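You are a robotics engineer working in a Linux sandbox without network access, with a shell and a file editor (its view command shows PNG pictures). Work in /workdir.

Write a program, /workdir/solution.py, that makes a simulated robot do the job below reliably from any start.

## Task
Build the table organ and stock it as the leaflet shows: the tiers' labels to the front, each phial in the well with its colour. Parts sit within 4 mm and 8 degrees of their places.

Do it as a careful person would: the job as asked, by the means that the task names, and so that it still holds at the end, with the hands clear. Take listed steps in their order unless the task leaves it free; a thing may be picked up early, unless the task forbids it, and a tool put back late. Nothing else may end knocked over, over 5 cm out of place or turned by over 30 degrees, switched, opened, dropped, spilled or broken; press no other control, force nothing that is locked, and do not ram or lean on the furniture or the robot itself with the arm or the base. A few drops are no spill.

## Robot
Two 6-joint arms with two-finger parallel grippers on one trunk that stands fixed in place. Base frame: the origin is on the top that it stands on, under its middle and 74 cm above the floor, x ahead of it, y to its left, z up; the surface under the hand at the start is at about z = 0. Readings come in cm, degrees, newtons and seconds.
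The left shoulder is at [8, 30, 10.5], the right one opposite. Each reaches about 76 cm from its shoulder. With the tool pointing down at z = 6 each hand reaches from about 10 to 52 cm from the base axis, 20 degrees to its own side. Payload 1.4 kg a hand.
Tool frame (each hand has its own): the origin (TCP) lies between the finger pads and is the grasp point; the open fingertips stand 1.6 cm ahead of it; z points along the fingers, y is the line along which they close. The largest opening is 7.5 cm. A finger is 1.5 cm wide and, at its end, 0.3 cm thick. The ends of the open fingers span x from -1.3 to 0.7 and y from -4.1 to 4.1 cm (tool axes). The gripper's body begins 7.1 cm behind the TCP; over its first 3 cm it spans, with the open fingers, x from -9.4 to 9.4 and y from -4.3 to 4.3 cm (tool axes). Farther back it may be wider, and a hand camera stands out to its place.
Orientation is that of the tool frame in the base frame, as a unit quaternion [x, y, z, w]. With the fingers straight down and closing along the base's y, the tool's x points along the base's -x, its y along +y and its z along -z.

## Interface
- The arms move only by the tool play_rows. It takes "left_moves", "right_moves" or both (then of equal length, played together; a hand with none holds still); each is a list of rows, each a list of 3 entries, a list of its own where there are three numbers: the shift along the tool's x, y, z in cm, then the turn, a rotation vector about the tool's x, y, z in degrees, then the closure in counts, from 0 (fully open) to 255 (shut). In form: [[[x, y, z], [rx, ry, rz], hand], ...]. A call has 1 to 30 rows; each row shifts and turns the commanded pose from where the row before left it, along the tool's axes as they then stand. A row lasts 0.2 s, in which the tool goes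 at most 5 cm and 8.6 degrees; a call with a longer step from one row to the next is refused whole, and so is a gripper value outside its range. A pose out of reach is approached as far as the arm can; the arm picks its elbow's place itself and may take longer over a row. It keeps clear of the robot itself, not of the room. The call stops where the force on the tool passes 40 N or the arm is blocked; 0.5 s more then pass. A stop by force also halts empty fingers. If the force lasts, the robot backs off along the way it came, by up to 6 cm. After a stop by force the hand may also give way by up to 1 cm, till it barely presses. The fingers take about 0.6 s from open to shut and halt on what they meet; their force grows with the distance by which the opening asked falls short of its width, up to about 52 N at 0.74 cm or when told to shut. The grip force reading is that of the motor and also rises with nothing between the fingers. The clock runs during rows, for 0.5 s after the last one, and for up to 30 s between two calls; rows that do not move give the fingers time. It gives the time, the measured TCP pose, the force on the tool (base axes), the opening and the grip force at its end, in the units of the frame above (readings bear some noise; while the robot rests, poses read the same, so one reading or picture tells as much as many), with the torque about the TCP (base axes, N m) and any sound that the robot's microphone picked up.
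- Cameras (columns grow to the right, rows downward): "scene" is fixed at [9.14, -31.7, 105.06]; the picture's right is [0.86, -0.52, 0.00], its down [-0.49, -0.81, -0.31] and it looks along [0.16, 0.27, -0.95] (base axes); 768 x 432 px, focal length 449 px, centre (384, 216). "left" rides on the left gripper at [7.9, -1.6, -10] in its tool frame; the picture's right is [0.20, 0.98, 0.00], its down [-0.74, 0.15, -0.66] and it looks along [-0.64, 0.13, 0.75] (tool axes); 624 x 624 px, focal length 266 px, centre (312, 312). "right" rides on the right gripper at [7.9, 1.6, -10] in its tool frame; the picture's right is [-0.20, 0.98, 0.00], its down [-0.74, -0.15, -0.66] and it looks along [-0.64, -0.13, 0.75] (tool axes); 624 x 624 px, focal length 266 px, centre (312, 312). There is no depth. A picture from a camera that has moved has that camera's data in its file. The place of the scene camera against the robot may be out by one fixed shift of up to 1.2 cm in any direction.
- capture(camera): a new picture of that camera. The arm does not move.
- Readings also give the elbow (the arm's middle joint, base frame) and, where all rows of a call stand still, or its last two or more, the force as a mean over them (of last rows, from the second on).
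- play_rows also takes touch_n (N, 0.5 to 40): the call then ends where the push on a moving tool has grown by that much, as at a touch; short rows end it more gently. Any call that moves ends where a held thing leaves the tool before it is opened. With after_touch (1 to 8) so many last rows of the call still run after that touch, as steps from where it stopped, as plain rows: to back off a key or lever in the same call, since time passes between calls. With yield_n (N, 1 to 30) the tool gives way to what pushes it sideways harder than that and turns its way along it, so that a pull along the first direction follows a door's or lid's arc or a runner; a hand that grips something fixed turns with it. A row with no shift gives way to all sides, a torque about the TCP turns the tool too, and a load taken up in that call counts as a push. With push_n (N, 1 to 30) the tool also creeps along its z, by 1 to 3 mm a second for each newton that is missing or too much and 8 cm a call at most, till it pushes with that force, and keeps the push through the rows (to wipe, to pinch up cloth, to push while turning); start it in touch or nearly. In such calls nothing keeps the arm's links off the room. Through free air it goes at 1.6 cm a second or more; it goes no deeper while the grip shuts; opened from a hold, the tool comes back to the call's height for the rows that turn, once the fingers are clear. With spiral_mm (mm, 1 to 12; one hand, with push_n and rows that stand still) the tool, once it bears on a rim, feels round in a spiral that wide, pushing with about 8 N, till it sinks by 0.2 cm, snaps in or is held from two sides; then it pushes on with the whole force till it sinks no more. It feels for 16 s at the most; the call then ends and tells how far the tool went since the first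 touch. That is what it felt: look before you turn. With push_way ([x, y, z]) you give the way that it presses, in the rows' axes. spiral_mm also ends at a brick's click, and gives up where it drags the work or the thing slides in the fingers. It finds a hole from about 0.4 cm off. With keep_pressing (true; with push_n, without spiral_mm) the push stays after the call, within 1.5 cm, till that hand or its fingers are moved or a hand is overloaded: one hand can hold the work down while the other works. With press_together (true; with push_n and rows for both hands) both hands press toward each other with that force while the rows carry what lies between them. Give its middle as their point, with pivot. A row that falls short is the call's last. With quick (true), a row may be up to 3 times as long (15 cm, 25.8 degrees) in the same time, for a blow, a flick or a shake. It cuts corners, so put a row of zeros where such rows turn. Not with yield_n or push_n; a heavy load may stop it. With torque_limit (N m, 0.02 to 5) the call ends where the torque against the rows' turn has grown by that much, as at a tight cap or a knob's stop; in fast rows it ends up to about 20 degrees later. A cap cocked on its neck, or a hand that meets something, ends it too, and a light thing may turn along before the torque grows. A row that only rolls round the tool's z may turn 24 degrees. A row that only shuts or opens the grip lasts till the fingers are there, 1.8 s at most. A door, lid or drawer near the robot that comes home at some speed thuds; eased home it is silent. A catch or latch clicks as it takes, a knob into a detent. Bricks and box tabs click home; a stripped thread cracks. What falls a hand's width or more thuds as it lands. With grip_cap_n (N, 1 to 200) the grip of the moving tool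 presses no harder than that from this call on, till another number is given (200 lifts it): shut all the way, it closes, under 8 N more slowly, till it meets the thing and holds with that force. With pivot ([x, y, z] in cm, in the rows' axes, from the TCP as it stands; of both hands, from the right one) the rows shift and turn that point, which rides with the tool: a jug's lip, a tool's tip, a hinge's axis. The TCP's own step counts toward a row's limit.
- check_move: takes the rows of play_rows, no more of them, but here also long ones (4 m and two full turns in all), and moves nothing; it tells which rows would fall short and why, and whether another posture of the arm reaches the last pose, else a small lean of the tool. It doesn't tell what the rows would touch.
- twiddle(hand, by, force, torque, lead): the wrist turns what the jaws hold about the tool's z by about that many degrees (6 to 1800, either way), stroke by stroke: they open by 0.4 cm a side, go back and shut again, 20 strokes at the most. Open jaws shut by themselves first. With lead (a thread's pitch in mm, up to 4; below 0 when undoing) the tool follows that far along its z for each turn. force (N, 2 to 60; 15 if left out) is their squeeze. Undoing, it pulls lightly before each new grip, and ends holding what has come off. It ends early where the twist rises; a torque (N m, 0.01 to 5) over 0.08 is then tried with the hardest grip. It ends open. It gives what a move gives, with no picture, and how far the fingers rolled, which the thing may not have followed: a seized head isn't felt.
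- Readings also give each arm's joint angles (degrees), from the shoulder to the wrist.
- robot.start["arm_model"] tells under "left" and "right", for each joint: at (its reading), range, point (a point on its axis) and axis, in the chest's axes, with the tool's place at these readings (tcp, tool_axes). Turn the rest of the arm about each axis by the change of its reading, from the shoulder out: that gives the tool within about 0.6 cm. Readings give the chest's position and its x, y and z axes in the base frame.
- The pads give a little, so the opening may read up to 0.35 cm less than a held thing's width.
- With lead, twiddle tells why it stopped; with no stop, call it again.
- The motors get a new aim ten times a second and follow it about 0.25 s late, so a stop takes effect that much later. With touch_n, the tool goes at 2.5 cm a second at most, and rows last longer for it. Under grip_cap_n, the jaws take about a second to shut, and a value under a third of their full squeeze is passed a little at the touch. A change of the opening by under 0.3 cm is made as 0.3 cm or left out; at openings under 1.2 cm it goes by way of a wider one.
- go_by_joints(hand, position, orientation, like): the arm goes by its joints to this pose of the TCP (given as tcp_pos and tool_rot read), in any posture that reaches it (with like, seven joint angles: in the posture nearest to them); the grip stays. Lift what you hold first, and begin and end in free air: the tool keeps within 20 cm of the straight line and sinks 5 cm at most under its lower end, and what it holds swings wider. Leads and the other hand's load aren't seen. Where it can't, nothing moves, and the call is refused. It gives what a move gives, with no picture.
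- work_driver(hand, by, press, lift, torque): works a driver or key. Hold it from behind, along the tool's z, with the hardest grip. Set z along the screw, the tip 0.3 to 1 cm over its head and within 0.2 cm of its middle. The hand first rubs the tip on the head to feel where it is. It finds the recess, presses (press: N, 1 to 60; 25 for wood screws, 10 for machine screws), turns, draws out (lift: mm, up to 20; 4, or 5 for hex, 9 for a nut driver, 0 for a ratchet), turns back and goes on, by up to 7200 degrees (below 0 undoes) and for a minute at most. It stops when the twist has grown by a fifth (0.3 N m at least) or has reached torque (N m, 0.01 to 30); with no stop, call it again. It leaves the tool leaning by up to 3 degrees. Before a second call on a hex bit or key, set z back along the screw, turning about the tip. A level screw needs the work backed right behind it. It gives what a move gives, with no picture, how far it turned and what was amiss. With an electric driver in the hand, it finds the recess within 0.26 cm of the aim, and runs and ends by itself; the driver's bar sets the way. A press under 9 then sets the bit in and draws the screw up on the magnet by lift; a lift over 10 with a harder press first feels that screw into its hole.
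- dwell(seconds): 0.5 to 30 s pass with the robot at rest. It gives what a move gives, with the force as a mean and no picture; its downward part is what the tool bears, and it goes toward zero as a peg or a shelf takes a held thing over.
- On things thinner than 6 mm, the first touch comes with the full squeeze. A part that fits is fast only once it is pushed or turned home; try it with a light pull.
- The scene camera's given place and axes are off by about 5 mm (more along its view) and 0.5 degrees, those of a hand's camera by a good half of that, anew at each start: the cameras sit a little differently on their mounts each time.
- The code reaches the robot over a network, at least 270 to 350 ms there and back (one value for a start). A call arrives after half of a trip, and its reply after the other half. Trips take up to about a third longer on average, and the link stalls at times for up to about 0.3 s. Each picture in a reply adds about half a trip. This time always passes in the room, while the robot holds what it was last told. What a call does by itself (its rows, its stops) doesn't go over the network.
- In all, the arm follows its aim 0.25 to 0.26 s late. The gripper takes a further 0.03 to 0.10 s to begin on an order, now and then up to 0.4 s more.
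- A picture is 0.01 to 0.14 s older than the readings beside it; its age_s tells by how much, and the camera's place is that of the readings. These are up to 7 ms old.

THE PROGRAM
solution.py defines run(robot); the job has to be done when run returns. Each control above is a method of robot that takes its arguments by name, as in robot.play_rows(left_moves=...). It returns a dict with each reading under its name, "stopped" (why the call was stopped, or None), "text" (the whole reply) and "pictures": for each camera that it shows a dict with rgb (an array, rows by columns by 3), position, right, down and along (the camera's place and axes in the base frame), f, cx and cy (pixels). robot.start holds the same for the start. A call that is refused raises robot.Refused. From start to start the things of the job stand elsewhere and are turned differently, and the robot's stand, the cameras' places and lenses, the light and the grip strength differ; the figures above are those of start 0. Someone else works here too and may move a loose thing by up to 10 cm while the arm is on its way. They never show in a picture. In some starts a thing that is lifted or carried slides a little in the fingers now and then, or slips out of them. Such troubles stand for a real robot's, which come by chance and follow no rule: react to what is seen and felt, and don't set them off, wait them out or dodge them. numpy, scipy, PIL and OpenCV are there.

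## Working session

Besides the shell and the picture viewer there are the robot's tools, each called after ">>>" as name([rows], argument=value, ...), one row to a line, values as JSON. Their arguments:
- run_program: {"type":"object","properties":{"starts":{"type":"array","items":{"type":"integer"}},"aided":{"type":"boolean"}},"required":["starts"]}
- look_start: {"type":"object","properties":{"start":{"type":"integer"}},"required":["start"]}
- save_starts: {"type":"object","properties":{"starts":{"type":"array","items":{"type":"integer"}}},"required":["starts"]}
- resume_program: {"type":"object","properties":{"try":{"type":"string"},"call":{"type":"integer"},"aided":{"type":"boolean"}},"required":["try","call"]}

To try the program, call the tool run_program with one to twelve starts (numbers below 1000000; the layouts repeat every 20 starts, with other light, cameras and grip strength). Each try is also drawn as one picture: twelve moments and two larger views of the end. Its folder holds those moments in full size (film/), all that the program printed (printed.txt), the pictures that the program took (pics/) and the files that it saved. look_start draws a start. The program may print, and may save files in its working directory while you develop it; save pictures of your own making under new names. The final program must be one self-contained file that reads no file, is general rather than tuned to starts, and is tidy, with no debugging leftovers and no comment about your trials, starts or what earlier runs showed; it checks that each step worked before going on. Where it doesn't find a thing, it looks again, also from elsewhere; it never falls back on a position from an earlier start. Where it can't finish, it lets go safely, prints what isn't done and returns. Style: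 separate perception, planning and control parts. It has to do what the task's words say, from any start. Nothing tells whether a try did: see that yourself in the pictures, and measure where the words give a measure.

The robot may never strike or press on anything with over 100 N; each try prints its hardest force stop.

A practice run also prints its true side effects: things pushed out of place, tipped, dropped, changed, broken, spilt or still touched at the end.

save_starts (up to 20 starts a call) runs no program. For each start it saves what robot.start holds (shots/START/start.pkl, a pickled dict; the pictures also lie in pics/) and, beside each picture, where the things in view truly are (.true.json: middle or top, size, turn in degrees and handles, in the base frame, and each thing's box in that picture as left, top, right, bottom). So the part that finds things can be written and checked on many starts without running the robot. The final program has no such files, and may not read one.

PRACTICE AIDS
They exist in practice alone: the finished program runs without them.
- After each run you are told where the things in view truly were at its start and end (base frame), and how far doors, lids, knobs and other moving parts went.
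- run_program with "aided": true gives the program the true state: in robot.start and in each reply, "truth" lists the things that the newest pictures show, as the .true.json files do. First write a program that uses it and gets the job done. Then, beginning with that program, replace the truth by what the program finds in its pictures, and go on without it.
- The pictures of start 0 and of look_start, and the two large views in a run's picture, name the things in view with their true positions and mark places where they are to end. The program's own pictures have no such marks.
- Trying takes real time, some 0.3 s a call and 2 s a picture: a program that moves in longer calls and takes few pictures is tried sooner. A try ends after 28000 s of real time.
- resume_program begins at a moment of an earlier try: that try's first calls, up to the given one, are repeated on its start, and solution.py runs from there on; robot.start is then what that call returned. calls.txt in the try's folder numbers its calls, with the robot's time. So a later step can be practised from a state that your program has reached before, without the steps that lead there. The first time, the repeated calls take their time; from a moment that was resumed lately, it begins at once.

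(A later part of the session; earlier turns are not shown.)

```bash
cd /workdir && cat src/g_job.py src/f_control.py
```

```text
# ======================================================================================
# The job
# ======================================================================================

class Job:
    """Seats the parts in the leaflet's order; after any trouble it looks again and plans anew."""

    MOST_TROUBLES = 9       # for one part
    MOST_MOVES = 70

    def __init__(self, robot):
        self.robot, self.world = robot, World(robot.start)
        self.driver = Driver(robot, self.world)
        self.scout = Scout(self.driver)
        self.troubles = dict.fromkeys(STEPS_OF_JOB, 0)
        self.trouble_run = 0    # troubles since the last move that worked
        self.move = None
        self.inspected = False

    def to_do(self):
        """The parts that aren't seen to sit in their seats."""
        layout = self.world.layout()
        for name in STEPS_OF_JOB:
            thing = self.world[name]
            laden = any(self.world[other].seated for other in STEPS_OF_JOB if name in CARRIERS[other])
            thing.seated = laden or is_seated(layout, name, *((0.5, 8) if thing.seated else (0.4, 6)))
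            thing.seated &= all(self.world[carrier].seated for carrier in CARRIERS[name] if carrier != "plinth")
        return [name for name in STEPS_OF_JOB if not self.world[name].seated]

    def free_hands(self):
        """Sets down what a failed move has left in a hand."""
        if self.move and self.move.arm.load:
            self.driver.park(self.move.arm.other)
            options = plan_set_down(self.world, self.move)
            if not options:
                raise Trouble(f"there is no place to set the {self.move.thing.name} down")
            log("SET DOWN", len(options), options[0].end.pose[:3, 3])  #DEV
            Delivery(self.driver, options[RANDOM.integers(min(len(options), 1 + self.trouble_run // 2))]).run()

    def get_clear(self):
        """Lifts a hand that has lost its load away from where that fell."""
        if self.move and self.move.thing.fell_at is not None and self.driver.closure[self.move.arm] == 255:
            arm = self.move.arm
            self.driver.work_fingers(arm, self.move.grip.opening)
            higher = self.driver.roomiest(arm, shift(z=[9, 7, 5, 3]) @ arm.tool() @ shift(z=-2), 0.5)
            if higher is not None:
                self.driver.travel(arm, higher)

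    def inspect(self):
        """Looks the finished organ over from the front."""
        self.driver.park(self.world.arms[0])
        points = np.vstack([carry(self.world[name].pose, KIT[name].points[::60]) for name in STEPS_OF_JOB])
        self.scout.view(points, 12)
        self.inspected = True

    def advance(self):
        """Does the next thing that has to be done. Returns False when nothing is left."""
        if not self.scout.surveyed:
            self.scout.survey(self.robot.start)
        self.free_hands()
        self.get_clear()
        self.scout.find_missing()
        self.world.sort_phials()
        names = self.to_do()
        dev_save(self)  #DEV
        if not names:
            if self.inspected:
                return False
            self.inspect()
            return True
        if set(SIDE_NAMES) <= set(names):
            sides = [self.world[name] for name in SIDE_NAMES]
            across = [(inverse(self.world["plinth"].pose) @ side.pose)[Y, 3] for side in sides]
            self.world.rename(sides, SIDE_NAMES[::-1] if across[0] > across[1] else SIDE_NAMES)
        if names[0] in ROWS:
            self.scout.read_label(self.world[names[0]])
        self.move = move = plan_step(self.world, names, 1.5 * self.troubles[names[0]])
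        if not move:
            raise Trouble(f"there is no way to move the {names[0]}")
        log("MOVE", move.thing.name, move.arm.name, move.grip.width, "final" if move.final else move.end.pose[:3, 3], "tilt", round(np.degrees(np.arccos(-move.grip.pose[2, 2]))), f"t={DEV['t']:.0f}")  #DEV
        self.scout.album, self.inspected = [], False
        Pickup(self.driver, move).run()
        Delivery(self.driver, move).run()
        return True

    def work(self):
        for _ in range(self.MOST_MOVES):
            try:
                if not self.advance():
                    return
                self.trouble_run = 0
            except Trouble as trouble:
                log("TROUBLE", trouble)  #DEV
                self.trouble_run += 1
                name = next((name for name in STEPS_OF_JOB if not self.world[name].seated), STEPS_OF_JOB[-1])
                self.troubles[name] += 1
                if self.troubles[name] > self.MOST_TROUBLES:
                    raise
            last = self.driver.last_picture
            if not self.scout.album and last and last.matched and all(t.fell_at is None for t in self.world.missing()):
                self.scout.album = [last]
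        raise Trouble("it takes too many moves")

    def withdraw(self):
        """Lets go of what is held, on a free place if at all possible, and takes both hands away."""
        for step in (self.free_hands, *(partial(self.driver.park, arm) for arm in self.world.arms * 2)):
            with suppress(Trouble):
                step()


def run(robot):
    job = Job(robot)
    job.scout.surveyed = dev_load(job)  #DEV
    try:
        job.work()
    except Trouble as trouble:
        print("Stopped:", trouble)
    job.withdraw()
    layout = job.world.layout()
    undone = [name for name in STEPS_OF_JOB if job.world[name].missed or not is_seated(layout, name, 0.5, 8)]
    print("Not done: " + ", ".join(undone) if undone else "The organ is built and stocked.")
# ======================================================================================
# Control
# ======================================================================================

class Trouble(Exception):
    """A step didn't work out; the job looks again and tries anew."""


class Driver:
    """Moves the arms and takes the pictures."""

    def __init__(self, robot, world):
        self.robot, self.world = robot, world
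        self.closure = {arm: 0 for arm in world.arms}
        self.aimed = {arm: arm.reading for arm in world.arms}   # the commanded poses
        self.held_width = {}
        self.last_picture = None

    def send(self, arm, rows, **options):
        try:
            reply = self.robot.play_rows(**{arm.name + "_moves": rows}, **options)
        except self.robot.Refused as refusal:
            raise Trouble(f"a move was refused: {refusal}") from None
        for each in self.world.arms:
            each.read(reply)
        record(reply, arm, rows, options)  #DEV
        return reply["stopped"]

    def play(self, arm, readings, **options):
        """Leads the tool through these poses, given as they would read. Returns whether it touched."""
        poses = np.concatenate([arm.reading[None], readings])
        steps = twist_between(np.eye(4), inverse(poses[:-1]) @ poses[1:])
        rows = [[step[:3].tolist(), np.degrees(step[3:]).tolist(), self.closure[arm]] for step in steps]
        stopped = None
        while rows and not stopped:
            stopped, rows = self.send(arm, rows[:30], **options), rows[30:]
        self.aimed[arm] = arm.reading if stopped else self.aimed[arm] @ inverse(poses[0]) @ poses[-1]
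        if arm.load and stopped and "left the tool" in stopped:
            self.send(arm, [[[0, 0, 0], [0, 0, 0], self.closure[arm]]] * 4)
        for each in self.world.arms:
            if each.load and each.width < 0.5 * self.held_width[each]:
                name = each.load.name
                self.world.lose(each.load)
                raise Trouble(f"the {name} slipped out of the hand")
        if stopped and "touch_n" not in options:
            raise Trouble(stopped)
        return bool(stopped)

    def open_to(self, arm, opening):
        """Sets the opening that the fingers take with the next move."""
        self.closure[arm] = round(255 * (1 - opening / OPEN))

    def work_fingers(self, arm, opening, squeeze=200):
        self.open_to(arm, opening)
        self.send(arm, [[[0, 0, 0], [0, 0, 0], self.closure[arm]]] * 2, grip_cap_n=squeeze)
        self.held_width[arm] = arm.width

    def go_straight(self, arm, reading, step, **options):
        twist = twist_between(arm.reading, reading)
        rows = 1 + int(max(length(twist[:3]) / step, length(twist[3:]) / 0.07))
        return self.play(arm, nudge(arm.reading, np.arange(1, rows + 1)[:, None] / rows * twist), **options)

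    def glide(self, arm, tool, step=1.0, **options):
        """Goes straight to a true tool pose, by so many cm a row."""
        return self.go_straight(arm, arm.linkage.forward(arm.joints_for(tool)), step, **options)

    def back_off(self, arm, aimed):
        """Returns to an earlier commanded pose, which also ends any push."""
        self.go_straight(arm, arm.reading @ inverse(self.aimed[arm]) @ aimed, 0.4)

    def feel(self, arm, tool, step=0.1, within=0.08):
        """Creeps toward a true tool pose, with a few light pushes where something is in the way.

        Returns how far it has remained short.
        """
        way, pushed = unit(twist_between(arm.tool(), tool)[:3]), 0
        for _ in range(3):
            touched = self.glide(arm, tool, step, touch_n=8)
            short = twist_between(arm.tool(), tool)[:3] @ way
            pushed = short if touched else pushed + short
            if not touched and short < within:
                break
            log("    push", touched, twist_between(arm.tool(), tool)[:3], arm.force)  #DEV
            if not touched and pushed > 0.6:
                break
        return short

    def balls_of(self, arm):
        """Balls that stand for the hand and its load."""
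        balls = hand_balls(max(arm.width, OPEN * (1 - self.closure[arm] / 255)), arm.sign)
        if arm.load:
            hull = arm.load.shape.hull
            balls = np.vstack([balls, np.c_[carry(arm.load.local, hull[:, :3]), hull[:, 3]]])
        return balls

    def roomiest(self, arm, tools, gap):
        """The first of these tool poses that is in easy reach and has this gap all round, or None."""
        joints = arm.joints_for(tools)
        gaps = arm_gap(arm, space_for(self.world, arm), joints, tools, self.balls_of(arm))
        return next(iter(tools[(arm.linkage.margin(joints) > 3) & (gaps > gap)]), None)

    def travel(self, arm, tool):
        """Goes to a true tool pose along a clear path."""
        goal = arm.joints_for(tool)
        if arm.linkage.margin(goal) < -4:
            raise Trouble("a pose is out of reach")
        for _ in range(3):
            path = plan_path(arm, space_for(self.world, arm), goal, self.balls_of(arm))
            if path is not None:
                break
        else:
            raise Trouble("there is no clear path")
        tools = arm.linkage.forward(path)
        steps = twist_between(tools[:-1], tools[1:])
        effort = np.maximum(length(steps[:, :3]) / 4.0, np.degrees(length(steps[:, 3:])) / 7.0)
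        effort = np.r_[0, np.cumsum(effort + 1e-6)]
        time = np.linspace(0, 1, int(1.6 * effort[-1]) + 4)[1:]
        gone = effort[-1] * (3 * time ** 2 - 2 * time ** 3)
        self.play(arm, arm.linkage.forward(np.transpose([np.interp(gone, effort, angles) for angles in path.T])))

    def park(self, arm):
        if length(twist_between(arm.tool(), park_pose(arm)) / spread(3, 10)) > 1:
            self.travel(arm, park_pose(arm))

    def settle(self, arm, tool, keys=np.zeros((1, 3)), within=0.06, tries=4):
        """Corrects till the key points (tool frame) are where this tool pose puts them.

        Returns False if something holds the hand off.
        """
        before = np.inf
        for _ in range(tries):
            now = arm.tool()
            miss, twist = carry(tool, keys) - carry(now, keys), twist_between(now, tool)
            if length(miss * [1, 1, 0.4]).max() < within and np.degrees(length(twist[3:])) < 1:
                break
            if length(twist[:3]) > max(0.35, 0.7 * before):
                log("    held off", twist[:3], arm.force)  #DEV
                return False
            before = length(twist[:3])
            self.glide(arm, nudge(now, 0.8 * twist))
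        return True

    def look(self, arm):
        """Takes a picture and lets the world learn from it."""
        picture = Picture(self.robot.capture(camera=arm.name)["pictures"][arm.name]["rgb"], arm)
        before = arm.camera()  #DEV
        if self.world["plinth"].local is None:
            anchor(self.world, picture)
        else:
            self.world.observe(picture)
        if self.world["board"].local is not None:
            picture.over_board = inverse(self.world["board"].pose) @ picture.camera
            self.last_picture = picture
        record_look(self, picture, before)  #DEV
        return picture


class Scout:
    """Looks round the table for the things, and for those that have gone from their places."""

    # Tool point, heading and tilt for the right arm; the left one takes their mirror images.
    OVERVIEWS = (((28, -14, 23), 20, 22), ((29, -7, 23), 45, 28), ((25, -24, 21), 0, 19), ((30, -36, 23), 0, 22))
    ROUNDS = 14

    def __init__(self, driver):
        self.driver, self.world = driver, driver.world
        self.album = []         # the pictures taken since a thing was last moved
        self.surveyed = False

    def look(self, arm):
        picture = self.driver.look(arm)
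        if picture.matched:
            self.album = self.album[-7:] + [picture]

    def search(self, tumbled, rating=FOUND):
        for picture in self.album:
            picture.camera, picture.explained = self.world["board"].pose @ picture.over_board, {}
        for thing in self.world.missing():
            locate(self.world, thing, self.album, tumbled or thing.fell_at is not None, rating)

    def survey(self, start):
        """Looks over the whole table, with one arm after the other."""
        driver, world = self.driver, self.world
        for arm in world.arms:
            if arm.tool()[Z, 3] < 18:
                world.sight_fingers(Picture(start["pictures"][arm.name]["rgb"], arm))
                driver.glide(arm, tool_pose((36, -30 * arm.sign, 22), 0, 20), 2.5)
        for arm, rating in zip(world.arms[::-1], (FOUND + 0.2, FOUND)):
            driver.park(arm.other)
            for (x, y, z), heading, tilt in self.OVERVIEWS:
                driver.travel(arm, tool_pose((x, y * arm.sign, z), heading * arm.sign, tilt))
                self.look(arm)
            driver.park(arm)
            if self.album:
                self.search(False, rating)
        if len(self.album) < 5:
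            raise Trouble("the plinth isn't to be seen")
        self.surveyed = True

    def view(self, points, floor, normals=None):
        found = plan_view(self.world, self.world.arms, points, floor, normals)
        if found:
            arm, tool = found
            self.driver.park(arm.other)
            self.driver.open_to(arm, OPEN)
            self.driver.travel(arm, tool)
            self.look(arm)

    def sweep(self, thing, radius):
        """Looks where the thing may be and where the album shows least."""
        grid = np.stack(np.meshgrid(np.arange(12.0, 62, 2), np.arange(-64.0, 65, 2), 3.5), -1).reshape(-1, 3)
        grid = grid[in_work_area(grid)]
        centre = thing.pose[:3, 3] if thing.missed else thing.fell_at
        if centre is None:
            centre, radius = carry(self.world["board"].pose, BOARD.middle[None])[0], radius + 30
        weights = np.exp(-2 * (length(grid - centre * [1, 1, 0]) / radius) ** 4)
        for picture in self.album:
            weights[self.world.visible(picture, grid) & (length(grid - picture.camera[:3, 3]) < 40)] *= 0.3
        tallest = max(each.shape.corners[:, Z].max() for each in self.world.missing() if each.shape is not LEAFLET
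                      or each is thing)
        self.view(grid[RANDOM.choice(len(grid), 150, p=weights / weights.sum())], np.clip(tallest + 3.5, 11, 18.5))

    def find_missing(self):
        """Looks, and looks again from elsewhere, till every thing is known."""
        for turn_number in range(self.ROUNDS):
            missing = self.world.missing()
            if not missing:
                return
            log("MISSING", [thing.name for thing in missing])  #DEV
            self.sweep(missing[turn_number % len(missing)], 11 + 2 * turn_number)
            if len(self.album) > 1:
                self.search(turn_number % 3 == 2)
        if self.world.missing():
            raise Trouble(f"the {self.world.missing()[0].name} isn't to be found")

    def read_label(self, tier):
        """Looks at the tier's long faces till it is clear which has the label."""
        for _ in range(4):
            if tier.label_votes:
                return
            faces = [carry(tier.pose, label_line(face, 0.5)[::3]) for face in (-1, 1)]
            normals = np.repeat([-tier.pose[:3, X], tier.pose[:3, X]], len(faces[0]), 0)
            self.view(np.vstack(faces), 8, normals)
        if not tier.label_votes:
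            raise Trouble(f"the label of the {tier.name} isn't to be seen")


class Pickup:
    """Takes a part up for a move."""

    def __init__(self, driver, move):
        self.driver, self.world, self.move = driver, driver.world, move
        self.thing, self.arm, self.grip = move.thing, move.arm, move.grip

    def aim(self, share):
        """The tool's pose when it has this share of its last stretch still to go."""
        return self.thing.pose @ self.grip.pose @ shift(*share * np.array(self.grip.away))

    def look(self):
        self.driver.look(self.arm)
        if self.world.missing():
            raise Trouble(f"the {self.world.missing()[0].name} isn't where it was")
        if length(twist_between(self.thing.pose, self.move.start.pose) / spread(1.5, 15)) > 1:
            raise Trouble(f"the {self.thing.name} doesn't lie as it seemed to")

    def close_in(self):
        driver, arm = self.driver, self.arm
        driver.glide(arm, self.aim(0.55), 0.6, touch_n=8)
        self.look()
        if not (driver.settle(arm, self.aim(0.5), within=0.1) and driver.feel(arm, self.aim(0), 0.4, 0.25) < 0.45
                and driver.settle(arm, self.aim(0), within=0.08)):
            raise Trouble(f"something keeps the hand from the {self.thing.name}")
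        self.look()
        log("  before grip", twist_between(arm.tool(), self.aim(0))[:3])  #DEV
        driver.work_fingers(arm, 0, self.thing.shape.squeeze)
        log("  width", arm.width, self.grip.width)  #DEV
        if abs(arm.width - self.grip.width) > 0.4:
            driver.work_fingers(arm, self.grip.opening)
            self.thing.missed = True
            raise Trouble(f"the fingers didn't get the {self.thing.name} right")

    def run(self):
        driver, arm, thing, start = self.driver, self.arm, self.thing, self.move.start
        thing.local = nearest_twin(thing.shape, thing.pose, start.pose)
        driver.park(arm.other)
        driver.open_to(arm, self.grip.opening)
        outlook = driver.roomiest(arm, shift(z=[6, 4, 6, 4]) @ self.aim(1) @ shift(z=[-3, -3, 0, 0]), 1.5)
        if outlook is not None:
            driver.travel(arm, outlook)
            self.look()
        driver.travel(arm, self.aim(1))
        self.look()
        retreat = driver.aimed[arm]
        try:
            self.close_in()
        except Trouble:
            driver.back_off(arm, retreat)
            raise
        self.world.attach(thing, arm, inverse(self.grip.pose))
        thing.seated = False
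        gripped, lifted = thing.local, shift(*start.lift) @ arm.tool()
        driver.glide(arm, shift(z=min(start.depth + 1.5, start.lift[Z])) @ arm.tool(), 0.4)
        driver.glide(arm, lifted, 0.6)
        self.world.loosen(thing, spread((0.05, 0.02, 0.05), (0.3, 1, 0.3)))
        driver.look(arm)
        miss = twist_between(inverse(self.grip.pose), thing.local)  #DEV
        log("  in hand", miss[:3], np.degrees(miss[3:]), arm.width)  #DEV
        if length(twist_between(inverse(gripped), inverse(thing.local)) / spread(0.9, 12)) > 1:
            raise Trouble(f"the {thing.name} has slid in the fingers")


class Delivery:
    """Brings the held part to the end of its move, feels it into place and lets it go."""

    PECKS = ((0, 0), (0, 0), (0.13, 0), (-0.13, 0), (0, 0.13), (0, -0.13))     # where to try, in turn
    TOUCHED = spread((0.05, 0.02, 0.05), (0.3, 2, 0.3))                        # how a touch shifts it in the grip

    def __init__(self, driver, move):
        self.driver, self.world, self.move = driver, driver.world, move
        self.thing, self.arm, self.shape, self.depth = move.thing, move.arm, move.thing.shape, move.end.depth
        self.eyes = [move.arm]

    def seat(self):
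        pose = seat_of(self.world.layout(), self.thing.name).pose if self.move.final else self.move.end.pose
        return nearest_twin(self.shape, pose, self.move.end.pose)

    def aim(self, offset):
        """The tool's pose that brings the part this far off its seat."""
        return offset @ self.seat() @ inverse(self.thing.local)

    def over_rim(self, pose, aside):
        upright = nearest_twin(self.shape, self.seat(), np.eye(4))
        return self.aim(shift(*aside, self.depth) @ upright @ pose @ inverse(upright))

    def heights(self):
        return (carry(self.thing.pose, self.shape.keys) - carry(self.seat(), self.shape.keys))[:, Z]

    def report(self, text):  #DEV
        miss = carry(self.thing.pose, self.shape.keys) - carry(self.seat(), self.shape.keys)  #DEV
        log(" ", text, miss.ravel(), np.degrees(twist_between(self.aim(np.eye(4)), self.arm.tool())[3:]), self.arm.force)  #DEV

    def look(self):
        """Returns whether the part was seen where it is believed to be."""
        return any([self.thing in self.driver.look(arm).matched for arm in self.eyes])

    def look_after_touch(self, hard):
        """A touch may have shifted the part in the grip, its carriers in their seats, and the whole organ."""
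        world = self.world
        world.loosen(self.thing, self.TOUCHED)
        if self.move.final:
            organ = [world["plinth"], *(thing for thing in world.known() if thing.seated)]
            world.jolt(organ, spread((1, 1, 0), (0, 0, 4)) * (0.15 if hard else 0.02))
            for name in CARRIERS[self.thing.name]:
                world.loosen(world[name], spread((0.02, 0.02, 0), 0.05))
        self.look()

    def check(self):
        """Looks whether the part and its seat are as they should be, with the other camera if need be."""
        world, thing = self.world, self.thing
        held = thing.local
        if not self.look() or length(twist_between(inverse(held), inverse(thing.local)) / spread(0.6, 6)) > 1:
            self.call_observer()
            world.loosen(thing, SLID)
            self.look()
        if self.move.final and any(world[name].missed for name in CARRIERS[thing.name]):
            raise Trouble(f"the seat of the {thing.name} isn't where it was")
        if not can_deliver(world, self.move._replace(end=self.move.end._replace(pose=self.seat()))):
            raise Trouble(f"the {thing.name} can't be put in as it is held now")

    def call_observer(self):
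        """Brings the other hand's camera up to watch."""
        points = carry(self.thing.pose, self.shape.points[::8])
        found = len(self.eyes) == 1 and plan_view(self.world, [self.arm.other], points, 10)
        if found:
            self.driver.open_to(self.arm.other, OPEN)
            self.driver.travel(*found)
            self.eyes.insert(0, self.arm.other)

    def enter(self, way, aside):
        """One try to get the part in. Returns whether it is down."""
        driver, arm = self.driver, self.arm
        keys = carry(self.thing.local, self.shape.keys)
        if not driver.settle(arm, shift(z=0.35) @ self.over_rim(way[0], aside), keys, 0.06, 5):
            return False
        self.report(f"hover {aside}")  #DEV
        if self.depth:
            free = all(driver.feel(arm, self.over_rim(pose, aside)) < 0.45 for pose in way[1:])
            self.report("entry")  #DEV
            self.look_after_touch(not free)
            self.report("entered")  #DEV
            if not free or self.heights().min() > self.depth - 0.25:
                return False
        free = driver.feel(arm, self.aim(shift(z=-0.05))) < 0.45
        self.look_after_touch(not free)
        self.report("down")  #DEV
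        return self.heights().max() < max(self.depth / 2, 0.35)

    def run(self):
        driver, arm, thing, move = self.driver, self.arm, self.thing, self.move
        way = self.shape.way_in if self.depth else np.eye(4)[None]
        driver.travel(arm, self.aim(shift(*move.end.lift)))
        self.world.loosen(thing, spread((0.03, 0.01, 0.03), (0.2, 0.5, 0.2)))
        self.check()
        driver.glide(arm, shift(z=0.6) @ self.over_rim(way[0], (0, 0)), 0.5)
        for attempt, aside in enumerate(self.PECKS):
            if attempt or self.shape.watched and self.depth:
                self.call_observer()
            self.check()
            if self.heights().min() < self.depth + 0.1:
                driver.glide(arm, shift(z=self.depth + 0.6 - self.heights().min()) @ arm.tool(), 0.3)
            retreat = driver.aimed[arm]
            if self.enter(way, aside):
                break
            driver.back_off(arm, retreat)
        else:
            raise Trouble(f"the {thing.name} doesn't go in")
        self.world.detach(thing, spread((0.12, 0.12, 0.06), 1.2))
        driver.work_fingers(arm, move.grip.opening)
        driver.glide(arm, arm.tool() @ shift(*move.grip.away), 0.6)
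        self.look()
        if move.final:  #DEV
            miss = twist_between(self.seat(), thing.pose)  #DEV
            log("  placed", miss[:3], np.degrees(miss[3:]))  #DEV
```

```bash
cd /workdir && cat src/e_planning.py src/c_world.py src/z_kit.py src/dev_log.py
```

```text
# ======================================================================================
# Planning
# ======================================================================================

# A part's pose, the way up from it, and how deep the part sits in its seat there.
Stand = namedtuple("Stand", "pose lift depth", defaults=[(0, 0, 3), 0])
Move = namedtuple("Move", "thing arm grip start end final")   # start and end are stands

OPEN = 7.5
FAR = 3.0           # gaps wider than this don't matter
DETOUR = 5.0        # the cost of a move as such
GOOD_PLAN = 13.0    # a plan this cheap is taken without looking further
SHUT_IN = 9.0       # a part whose best grip costs more is hard to get at


class Space:
    """The table and a list of solids (shape, pose) that a hand has to keep off."""

    def __init__(self, solids):
        self.solids = []
        for shape, pose in solids:
            corners = carry(pose, shape.corners)
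            self.solids.append((shape, inverse(pose), corners.min(0) - FAR, corners.max(0) + FAR))

    def gap(self, tools, balls):
        """The narrowest gap between the balls and the solids, for each tool pose."""
        points = carry(tools, balls[:, :3]).reshape(-1, 3)
        radii = np.tile(balls[:, 3], len(points) // len(balls))
        lows = np.ascontiguousarray(points.T - radii, np.float32)
        highs = np.ascontiguousarray(points.T + radii, np.float32)
        gaps = np.minimum(lows[Z], FAR)
        for shape, back, low, high in self.solids:
            near = np.flatnonzero((lows[Z] < high[Z]) & (lows[Y] < high[Y]) & (highs[Y] > low[Y])
                                  & (lows[X] < high[X]) & (highs[X] > low[X]))
            if len(near):
                away = shape.distance(carry(back, points[near])) - radii[near]
                gaps[near] = np.minimum(gaps[near], away)
        return gaps.reshape(tools.shape[:-2] + (len(balls),)).min(-1)


def park_pose(arm):
    return tool_pose((26, -33 * arm.sign, 22), 0, 23)


def solids_of(layout, without=None):
    return [(KIT[name], pose) for name, pose in layout.items() if name != without]


def space_for(world, arm):
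    """What the arm has to keep off at present."""
    other = arm.other
    solids = [(FIXTURES, np.eye(4)), (IDLE_HAND, other.tool())]
    if other.load:
        solids += [(other.load.shape, other.load.pose), (BUSY_HAND, other.tool())]
    return Space(solids_of(world.layout()) + solids)


def space_in(layout, arm, name):
    """What the arm would have to keep off in this layout to move that part, with the other arm parked."""
    return Space(solids_of(layout, name) + [(FIXTURES, np.eye(4)), (IDLE_HAND, park_pose(arm.other))])


def across_sides(layout, x, z):
    """A pose midway between the same point of both sides, with its y axis through both."""
    right, left = (carry(layout[name], np.array([[x, 0, z]]))[0] for name in SIDE_NAMES)
    across = unit(left - right)
    forward = unit(np.cross(across, layout["plinth"][:3, Z]))
    return frame(np.c_[forward, across, np.cross(forward, across)], (left + right) / 2)


def seat_of(layout, name):
    """Where a part belongs, from the poses of the parts that carry it."""
    if name in SIDE_NAMES:
        channel = shift(CHANNEL_X, CHANNEL_Y * (2 * SIDE_NAMES.index(name) - 1), PLINTH_TOP)
        return Stand(layout["plinth"] @ channel, (0, 0, 3), CHANNEL_TOP - PLINTH_TOP)
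    if name in ROWS:
        step = 2 - list(ROWS).index(name)
        return Stand(across_sides(layout, PIN_XS[step], STEPS[step][1]), (-1.2, 0, 3), PIN_HEIGHT)
    if name in WELLS:
        tier, y = WELLS[name]
        return Stand(layout[tier] @ shift(0, y, WELL_FLOOR), (0, 0, 2.8), TIER_TOP - WELL_FLOOR)
    if name == "crest":
        return Stand(across_sides(layout, FORK_X, FORK_BOTTOM), (0, 0, 3.3), POST_TOP - FORK_BOTTOM)
    return Stand(layout["plinth"] @ shift(RING_X, 0, PLINTH_TOP), (0, 0, 2.4), RING_TOP - PLINTH_TOP)


def is_seated(layout, name, cm, degrees):
    """Whether a part is that near to its seat."""
    if not all(each in layout for each in (name, *CARRIERS[name])):
        return False
    shape, pose = KIT[name], layout[name]
    seat = nearest_twin(shape, seat_of(layout, name).pose, pose)
    return (length(carry(pose, shape.keys) - carry(seat, shape.keys)).max() < cm
            and np.degrees(length(twist_between(seat, pose)[3:])) < degrees)


def nearest_twin(shape, pose, near):
    """Of the poses that look the same as this one, the one that is turned most like near."""
    if shape.round:
        axes = pose[:3, :3].T @ near[:3, :3]
        return pose @ turn(Z, np.degrees(np.arctan2(axes[1, 0] - axes[0, 1], axes[0, 0] + axes[1, 1])))
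    twins = pose @ shape.twins
    return twins[length(twist_between(twins, near)[:, 3:]).argmin()]


def strain(arm, joints):
    """Cost of a posture: a stretched arm, a wrist bent far sideways, a joint near its end."""
    return ((np.maximum(60 - joints[..., 2], 0) / 15) ** 2 + ((joints[..., 4] - 90) / 35) ** 2
            + (np.maximum(10 - arm.linkage.margin(joints), 0) / 8) ** 2)


def arm_gap(arm, space, joints, tools, balls):
    """The narrowest gap of the hand's balls and of the forearm."""
    links = arm.linkage.links(joints)[0]
    along = np.linspace(0, 1, 5)[:, None]
    forearm = links[..., 1:2, :] * (1 - along) + links[..., 2:3, :] * along
    places = (shift(*arm.linkage.foot) @ turn(Z, arm.sign * joints[..., :1])
              @ shift(forearm[..., 0], 0, forearm[..., 1]))
    return np.minimum(space.gap(tools, balls), space.gap(places, np.array([[0, 0, 0, 4.0]])).min(-1))


def grip_costs(arm, space, shape, stand, grips):
    """For each grip of a part at this stand: its cost, and the twin pose that is best for it."""
    poses = stand.pose @ shape.twins
    tools = poses[:, None] @ np.array([grip.pose for grip in grips])
    aways = np.array([grip.away for grip in grips], float)
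    openings = np.array([grip.opening for grip in grips])
    costs = np.full(tools.shape[:2], np.inf)
    likely = (tools[..., Z, Z] < 0.1) & (tools[..., Z, 3] - 11 * tools[..., Z, Z] > 8)
    likely &= arm.linkage.margin(arm.linkage.backward(tools)) > -8
    for opening in set(openings):
        twin, grip = np.nonzero(likely & (openings == opening))
        if not len(twin):
            continue
        at, away = tools[twin, grip], aways[grip].T
        stops = np.stack([at, at @ shift(*away / 2), at @ shift(*away), shift(*stand.lift) @ at], 1)
        joints = arm.joints_for(stops, 1)
        fit = arm.linkage.margin(joints).min(1) > 1
        if not fit.any():
            continue
        balls = hand_balls(opening, arm.sign)
        own = Space([(shape, stand.pose)]).gap(at[fit], balls[balls[:, Z] < -1])
        gap = np.minimum(arm_gap(arm, space, joints[fit], stops[fit], balls).min(1), 2 * own)
        cost = strain(arm, joints[fit]).max(1) + (np.maximum(1.3 - gap, 0) / 0.5) ** 2
        costs[twin[fit], grip[fit]] = np.where(gap > 0.15, cost, np.inf)
    return costs.min(0) + [grip.cost / 2 for grip in grips], poses[costs.argmin(0)]


def ease_of_grip(world, layout, name):
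    """The cost of the best grip on a part in this layout."""
    shape = KIT[name]
    return min(grip_costs(arm, space_in(layout, arm, name), shape, Stand(layout[name]), shape.grips)[0].min()
               for arm in world.arms)


def free_stands(layout, thing, apart):
    """Clear places where a part can be set down: its racks, then others in random order."""
    shape, board = thing.shape, layout["board"]
    loose = Space([solid for solid in solids_of(layout, thing.name) if solid[0] is not BOARD])
    low, high = BOARD.boxes[0, :, :2]
    stands = []
    for rest in shape.rests:
        if rest is not shape.rests[0] and rest[Z, :3] @ thing.pose[Z, :3] < 0.7 and not (
                shape.round and thing.pose[Z, Z] < 0.7):
            continue
        outline = carry(rest, shape.points[::len(shape.points) // 40]) * [1, 1, 0]
        x, y = RANDOM.uniform(low - (4, 12), high + (0, 12), (int(300 * shape.radius ** 2), 2)).T
        places = shift(x, y) @ turn(Z, 15 * RANDOM.integers(24, size=len(x)))
        rim = carry(places, outline)[..., :2]
        on_board = ((rim > low + 0.3) & (rim < high - 0.3)).all((1, 2))
        beside = ((rim < low - 1) | (rim > high + 1)).all(1).any(1) & (rim > low - (6, 16)).all((1, 2))
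        beside &= (rim < high + (0, 16)).all((1, 2))
        places = board @ (shift(z=-BOARD_TOP * beside) @ places)[on_board | beside]
        balls = np.c_[outline + [0, 0, 1.12], np.zeros(len(outline))]
        clear = Space(solids_of(layout, thing.name)).gap(places, balls) > 1.1
        clear &= loose.gap(shift(z=2) @ places, balls) > apart
        stands += [Stand(place @ rest) for place in places[clear]]
    racks = [board @ rack for rack in shape.racks]
    return ([Stand(rack) for rack in racks if loose.gap(rack, shape.hull) > 0.9]
            + [stands[i] for i in RANDOM.permutation(len(stands))])


def plan_move(world, thing, later=None, whim=0.0):
    """The next move that brings a part toward its seat, or None.

    Where no good grip serves both ends, the way leads over free places. With a later layout, the
    move only sets the part aside, where it can be taken on from then. Whim varies the choice of grip.
    """
    shape, name, now = thing.shape, thing.name, world.layout()
    layouts = [now, later] if later else [now]
    spaces = [[space_in(layout, arm, name) for arm in world.arms] for layout in layouts]
    whims = RANDOM.uniform(0, whim, (2, len(shape.grips)))
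    goal = seat_of(layouts[-1], name)
    start = Stand(thing.pose)
    if length(goal.pose[:3, 3] - thing.pose[:3, 3]) < goal.depth + 1:
        start = goal._replace(pose=thing.pose)
    stands, costs, poses, spare, batch = [], [], [], None, [start, goal]
    while True:
        for stand in batch:
            found = [[grip_costs(arm, space, shape, stand, shape.grips) for arm, space in zip(world.arms, pair)]
                     for pair in spaces]
            stands.append(stand)
            costs.append([[cost for cost, _ in pair] for pair in found])
            poses.append([pose for _, pose in found[0]])
        first, then = np.array(costs)[:, 0] + whims, np.array(costs)[:, -1]
        if not (np.isfinite(first[0]).any() and np.isfinite(then[1]).any()):
            return None
        legs = (then[:, None] + then[None]).min((2, 3)) + DETOUR
        to_goal = np.where(np.arange(len(stands)) == 1, 0, np.inf)
        for _ in range(3):
            to_goal = np.minimum(to_goal, (legs + to_goal).min(1))
        totals = (first[0] + first).min((1, 2)) + DETOUR + to_goal
        totals[:2 if later else 1] = np.inf
        if totals.min() <= GOOD_PLAN + whim + 0.15 * (len(stands) - 2) or len(stands) > 250:
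            break
        spare = free_stands(now, thing, 2.8 if later else 1.1) if spare is None else spare
        if not spare:
            break
        batch, spare = spare[:30], spare[30:]
    end = totals.argmin()
    if not np.isfinite(totals[end]):
        return None
    arm, grip = np.unravel_index((first[0] + first[end]).argmin(), first[0].shape)
    return Move(thing, world.arms[arm], shape.grips[grip], start._replace(pose=poses[0][arm][grip]),
                stands[end]._replace(pose=poses[end][arm][grip]), end == 1)


def plan_step(world, names, whim):
    """The next move toward seating the first of these parts, or None.

    A later part that would be shut in by then, or one that is in the way now, is set aside first.
    """
    now = world.layout()
    later, laters = dict(now), {}
    for name in names:
        laters[name] = dict(later)
        later[name] = seat_of(later, name).pose
    for name in names[1:]:
        if length(now[name][:2, 3] - now["plinth"][:2, 3]) < 24:
            cost = ease_of_grip(world, laters[name], name)
            if cost > SHUT_IN and ease_of_grip(world, now, name) < cost - 3:
                move = plan_move(world, world[name], laters[name])
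                if move:
                    return move
    move = plan_move(world, world[names[0]], whim=whim)
    for name in sorted(names[1:], key=lambda name: length(now[name][:3, 3] - now[names[0]][:3, 3]))[:4]:
        rest = {other: pose for other, pose in now.items() if other != name}
        if not move and ease_of_grip(world, now, names[0]) == np.inf > ease_of_grip(world, rest, names[0]):
            move = plan_move(world, world[name], laters[name])
    return move


def can_deliver(world, move):
    """Whether the hand reaches the end of its move, and is clear there, with the part as it is held now."""
    thing, arm = move.thing, move.arm
    tool = move.end.pose @ inverse(thing.local)
    joints = arm.joints_for(tool)
    balls = hand_balls(move.grip.opening, arm.sign)
    gap = arm_gap(arm, space_in(world.layout(), arm, thing.name), joints, tool, balls[balls[:, Z] < -1])
    return arm.linkage.margin(joints) > -1 and gap > 0


def plan_set_down(world, move):
    """Moves that would take the held part of a failed move out of the hand, best first."""
    thing, arm, layout = move.thing, move.arm, world.layout()
    space, grip = space_in(layout, arm, thing.name), move.grip._replace(pose=inverse(thing.local))
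    stands = [move.start._replace(depth=0), *free_stands(layout, thing, 1.1)[:150], move.end]
    options = []
    for stand in stands:
        (cost,), (pose,) = grip_costs(arm, space, thing.shape, stand, [grip])
        if cost < np.inf:
            final = move.final and stand is move.end
            cost += 5 * (stand is not stands[0]) + 100 * (stand is move.end)
            options.append((cost, move._replace(end=stand._replace(pose=pose), final=final)))
    return [option for _, option in sorted(options, key=lambda option: option[0])]


def plan_path(arm, space, goal, balls):
    """Joint angles along a smooth, clear path to the goal angles, or None."""
    start = arm.joints
    t = np.linspace(0, 1, 26)[:, None]
    blend = np.hstack([(1 - t) ** 3, 3 * t * (1 - t) ** 2, 3 * t * t * (1 - t), t ** 3])
    end_gaps = space.gap(arm.tool(np.array([start, goal])), balls)
    ends = inverse(arm.linkage.forward(np.array([start, goal]))) @ arm.tool(np.array([start, goal]))
    offsets = nudge(ends[0], t * twist_between(*ends))
    least_margin = min(arm.linkage.margin(start), arm.linkage.margin(goal), 0)

    def judge(bends):
        knots = np.stack([0 * bends[:, 0] + start, bends[:, 0], bends[:, 1], 0 * bends[:, 0] + goal], 1)
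        paths = blend @ knots
        tools = arm.linkage.forward(paths) @ offsets
        steps = length(np.diff(tools[..., :3, 3], axis=1)) + 0.15 * length(np.diff(paths, axis=1))
        gone = np.c_[np.zeros(len(paths)), np.cumsum(steps, 1)]
        needed = np.minimum(end_gaps[0] + 0.15 * gone, end_gaps[1] + 0.15 * (gone[:, -1:] - gone))
        lack = np.maximum(np.minimum(needed, 2.5) - arm_gap(arm, space, paths, tools, balls), 0)
        beyond = np.maximum(least_margin - arm.linkage.margin(paths), 0)
        cost = gone[:, -1] + 60 * (lack ** 2).sum(1) + 60 * lack.max(1) + 20 * beyond.sum(1)
        slack = np.clip(0.6 * needed, 0.15, 1.3)
        return paths, cost, (lack < slack).all(1) & (beyond.max(1) < 1), lack.max(1)

    mean = np.array([start + (goal - start) / 3, start + 2 * (goal - start) / 3])
    paths, cost, clear, lack = judge(mean[None])
    if clear[0] and lack[0] < 0.15:
        return paths[0]
    best = (cost[0], paths[0]) if clear[0] else (np.inf, None)
    scale = np.tile([6.0, 14, 14, 14, 8, 10], (2, 1))
    mean = mean + [0, -8, -6, 0, 0, 0]
    for attempt in range(14):
        bends = mean + scale * RANDOM.normal(size=(40, 2, 6))
        bends[0] = mean
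        paths, cost, clear, lack = judge(bends)
        for i in np.flatnonzero(clear):
            best = min(best, (cost[i], paths[i]), key=lambda path: path[0])
        if (clear & (lack < 0.25)).any() and attempt >= 1 or best[1] is not None and attempt >= 5:
            break
        elite = bends[np.argsort(cost)[:7]]
        mean, scale = elite.mean(0), 0.5 * scale + 0.55 * elite.std(0)
    return best[1]


def plan_view(world, arms, points, floor, normals=None):
    """The arm and its clear tool pose, above the floor, that show the points best; or None.

    With normals, the points lie on faces, which are to be seen squarely.
    """
    best = (0, None)
    for arm in arms:
        count, balls = 800, hand_balls(max(arm.width, 4), arm.sign)
        aims = points[RANDOM.integers(len(points), size=count)]
        distance = RANDOM.uniform(18, 36, count)
        sight = arm.mount[:3, 3] + distance[:, None] * (arm.mount[:3, :3] @ unit(np.array([0, -0.35, 1])))
        tools = tool_pose(aims.T, RANDOM.uniform(-110, 110, count), RANDOM.uniform(0, 60, count))
        tools = tools @ shift(*-sight.T)
        joints = arm.joints_for(tools, 1)
        costs = strain(arm, joints) + length(joints - arm.joints) / 80
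        lowest = (carry(tools, balls[:, :3])[..., Z] - balls[:, 3]).min(1)
        fit = np.flatnonzero((arm.linkage.margin(joints) > 4) & (lowest > floor) & (costs < 7))
        if len(fit):
            space = space_for(world, arm) if arm.other.load else space_in(world.layout(), arm, None)
            fit = fit[arm_gap(arm, space, joints[fit], tools[fit], balls) > 0.95 * FAR][:40]
        view = View(arm)
        if not arm.other.load:
            view.other_hand = park_pose(arm.other)
        for i in fit:
            view.camera = tools[i] @ arm.mount
            rays = view.camera[:3, 3] - points
            worth = world.visible(view, points) / np.maximum(length(rays), 25)
            if normals is not None:
                worth *= np.clip((unit(rays) * normals).sum(1), 0, 0.6)
            best = max(best, (worth.sum() / (1 + costs[i] / 8), (arm, tools[i])), key=lambda option: option[0])
    return best[1]


# ======================================================================================
# Perception: what is believed about the arms and the things
# ======================================================================================

BASE, JOINTS, SAG, MOUNT, SLACK = (slice(6 * i, 6 * i + 6) for i in range(5))
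STANDING = spread((0.25, 0.25, 0.02), (0.15, 0.15, 1.5))    # doubt about a thing just found on a top
TUMBLED = spread(0.25, 2.5)                                 # and about one that may lean on something
SLID = spread((0.25, 0.03, 0.25), (0.6, 3, 0.6))            # and about one that has slid between the fingers
MATCHED = 0.5       # the share of a part's edges that has to be found where they should be


class Arm:
    """One arm: its readings, and the errors by which the hand lies off them."""

    def __init__(self, name, start, slot):
        self.name = name
        self.sign = -1 if name == "left" else 1
        self.linkage = Linkage(self.sign)
        self.slots = slice(slot, slot + 30)
        self.errors = np.zeros(30)
        self.errors[BASE] = spread((0.1, -0.15 * self.sign, -0.1), (0, -0.9, 0))
        self.errors[JOINTS] = (-0.15, 0.25, 0.35, -0.25, -1.3, 0)
        self.errors[SAG] = (0, 0.33, -0.16, 1.14, 4.4, 0.1)
        self.load = self.other = None
        self.read(start)
        self.seen_at = self.joints
        if name not in start.get("pictures", {}): start = pickle.loads(DEV_STATE)['start']; view = start[name]; self.size, self.focal, self.centre = view; return  #DEV
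        view = start["pictures"][name]
        self.size = np.array(view["rgb"].shape[1::-1])
        self.focal, self.centre = view["f"], np.array([view["cx"], view["cy"]]) - 0.5
        axes = np.transpose([view["right"], view["down"], view["along"]])
        self.mount = inverse(self.reading) @ frame(axes, view["position"])

    SLACK_SPREAD = np.array([0.04, 0.05, 0.05, 0.1, 0.1, 0.12])
    PRIOR = np.r_[spread(0.3, 0.3), 0.3, 0.4, 0.4, 0.7, 0.7, 2.5,
                  0.01, 0.15, 0.15, 0.4, 1.0, 0.3, spread(0.3, 0.25), SLACK_SPREAD]

    def read(self, reply):
        rotation = Rotation.from_quat(reply[self.name + "_tool_rot"]).as_matrix()
        self.reading = frame(rotation, reply[self.name + "_tcp_pos"])
        self.joints = self.linkage.backward(self.reading)
        self.width = reply[self.name + "_gripper_width"]
        self.force = np.array(reply[self.name + "_ft_force"])

    def tool(self, joints=None, errors=None):
        """Where the tool truly is at these joint readings."""
        joints = self.joints if joints is None else joints
        errors = self.errors if errors is None else errors
        sag = errors[..., SAG] * self.linkage.gravity_levers(joints)
        foot = shift(*self.linkage.foot)
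        return (nudge(foot, errors[..., BASE]) @ inverse(foot)
                @ self.linkage.forward(joints + errors[..., JOINTS] + errors[..., SLACK] + sag))

    def camera(self, errors=None):
        errors = self.errors if errors is None else errors
        return self.tool(errors=errors) @ nudge(self.mount, errors[..., MOUNT])

    def joints_for(self, tool, rounds=3):
        """The joint readings at which the tool truly has this pose."""
        joints = self.linkage.backward(tool)
        for _ in range(rounds):
            aim = self.linkage.forward(joints) @ inverse(self.tool(joints)) @ tool
            joints = self.linkage.backward(aim)
        return joints


class Thing:
    def __init__(self, name, slot):
        self.name, self.shape = name, KIT[name]
        self.slots = slice(slot, slot + 6)
        self.local = None       # pose in the base frame, or in the tool frame while it is held
        self.holder = None
        self.missed = False     # the last good view of its place didn't show it
        self.fell_at = None     # where it slipped out of a hand, till it is found again
        self.seated = False
        self.label_votes = 0    # a tier: views that bear out which face has the label
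        self.cap_misses = []    # a phial: how unlike each colour its cap was, view by view

    @property
    def pose(self):
        return self.holder.tool() @ self.local if self.holder else self.local

    @property
    def paints(self):
        return np.array([COLOURS[self.name] if paint == "own" else paint for paint in self.shape.paints])


ROWS = {"head tier": ("yellow", "orange", "green"),     # from the top down, and from left to right
        "heart tier": ("pink", "purple", "white"),
        "base tier": ("brown", "blue", "red")}
SIDE_NAMES = ("right side", "left side")
WELLS = {colour + " phial": (tier, y) for tier, row in ROWS.items() for colour, y in zip(row[::-1], WELL_YS[::-1])}
STEPS_OF_JOB = [*SIDE_NAMES, "crest", *ROWS, *WELLS, "pot"]
KIT = {"plinth": PLINTH, "board": BOARD, "leaflet": LEAFLET, **dict.fromkeys(ROWS, TIER),
       **dict.fromkeys(WELLS, PHIAL), **dict.fromkeys(SIDE_NAMES, SIDE), "crest": CREST, "pot": POT}
COLOURS = {**dict(zip(ROWS, ("yellow", "pink", "brown"))), **{name: name.split()[0] for name in WELLS}}
CARRIERS = {**dict.fromkeys((*SIDE_NAMES, "pot"), ("plinth",)), **dict.fromkeys(("crest", *ROWS), SIDE_NAMES),
            **{name: (tier,) for name, (tier, _) in WELLS.items()}}


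import pickle, time as _time  #DEV
np.set_printoptions(suppress=True,precision=2,linewidth=250,legacy='1.25')  #DEV
DEV=dict(log=None,n=0,t=0,t0=_time.time())  #DEV
def log(*a):  #DEV
    if DEV['log'] is None: DEV['log']=open('log.txt','w')  #DEV
    print(f"{DEV['n']:3d}",*a,file=DEV['log'],flush=True)  #DEV
def record(reply,arm,rows,options):  #DEV
    DEV['n']+=1;DEV['t']=reply['t']  #DEV
    with open('calls.pkl','ab') as f: pickle.dump(dict(n=DEV['n'],arm=arm.name,rows=rows,options=options,reply={k:v for k,v in reply.items() if k!='pictures'}),f)  #DEV
    if reply['stopped'] and 'as much as was asked' not in reply['stopped']: log('  STOP',reply['stopped'][:200])  #DEV
    for l in reply.get('text','').splitlines():  #DEV
        if any(k in l for k in('sound','thud','click','heard')): log('  SOUND',l[:150])  #DEV
def record_look(driver,picture,before):  #DEV
    DEV['n']+=1;DEV['cap']=DEV.get('cap',0)+1;w=driver.world;e=twist_between(before,picture.camera);q=getattr(picture,'quality',{})  #DEV
    log('  look',picture.arm.name[0],e[:3],np.degrees(e[3:]),len(picture.matched),' '.join(f"{t.name[:4]}:{v*100:.0f}/{picture.counts[t]}{'!'*int(t.missed)}" for t,v in q.items() if v<.55-.1*(t.name=='board') or t.holder))  #DEV
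    with open('looks.pkl','ab') as f: pickle.dump(dict(other=picture.arm.other.joints,mount=picture.arm.mount,n=DEV['n'],cap=DEV['cap'],arm=picture.arm.name,camera=picture.camera,width=picture.arm.width,joints=picture.arm.joints,errors=picture.arm.errors.copy(),poses={t.name:t.pose for t in w.known()},held=[t.name for t in w.known() if t.holder],quality={t.name:(v,picture.counts[t]) for t,v in q.items()}),f)  #DEV
def dev_save(job):  #DEV
    w=job.world;pickle.dump(dict(start={a.name:(a.size,a.focal,a.centre) for a in w.arms},cov=w.cov,arms=[(a.errors,a.mount,a.seen_at,job.driver.closure[a]) for a in w.arms],things={n:{k:v for k,v in vars(t).items() if k not in('shape','holder')} for n,t in w.things.items()}),open(f"state_{DEV['n']+DEV.get('n0',0)}.pkl",'wb'))  #DEV
    if globals().get('DEV_STOP') and DEV['n']>=DEV_STOP:  #DEV
        for t in w.known(): log('  at',t.name,carry(t.pose,t.shape.middle[None])[0],round(np.degrees(np.arctan2(t.pose[1,0],t.pose[0,0]))),round(t.pose[2,2],2),t.label_votes)  #DEV
        raise SystemExit  #DEV
def dev_load(job):  #DEV
    if 'DEV_STATE' not in globals(): return False  #DEV
    s=pickle.loads(DEV_STATE);w=job.world;w.cov=s['cov'];DEV['n0']=DEV_N  #DEV
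    for a,v in zip(w.arms,s['arms']): a.errors,a.mount,a.seen_at,job.driver.closure[a]=v  #DEV
    for n,v in s['things'].items(): vars(w[n]).update(v)  #DEV
    return True  #DEV
```

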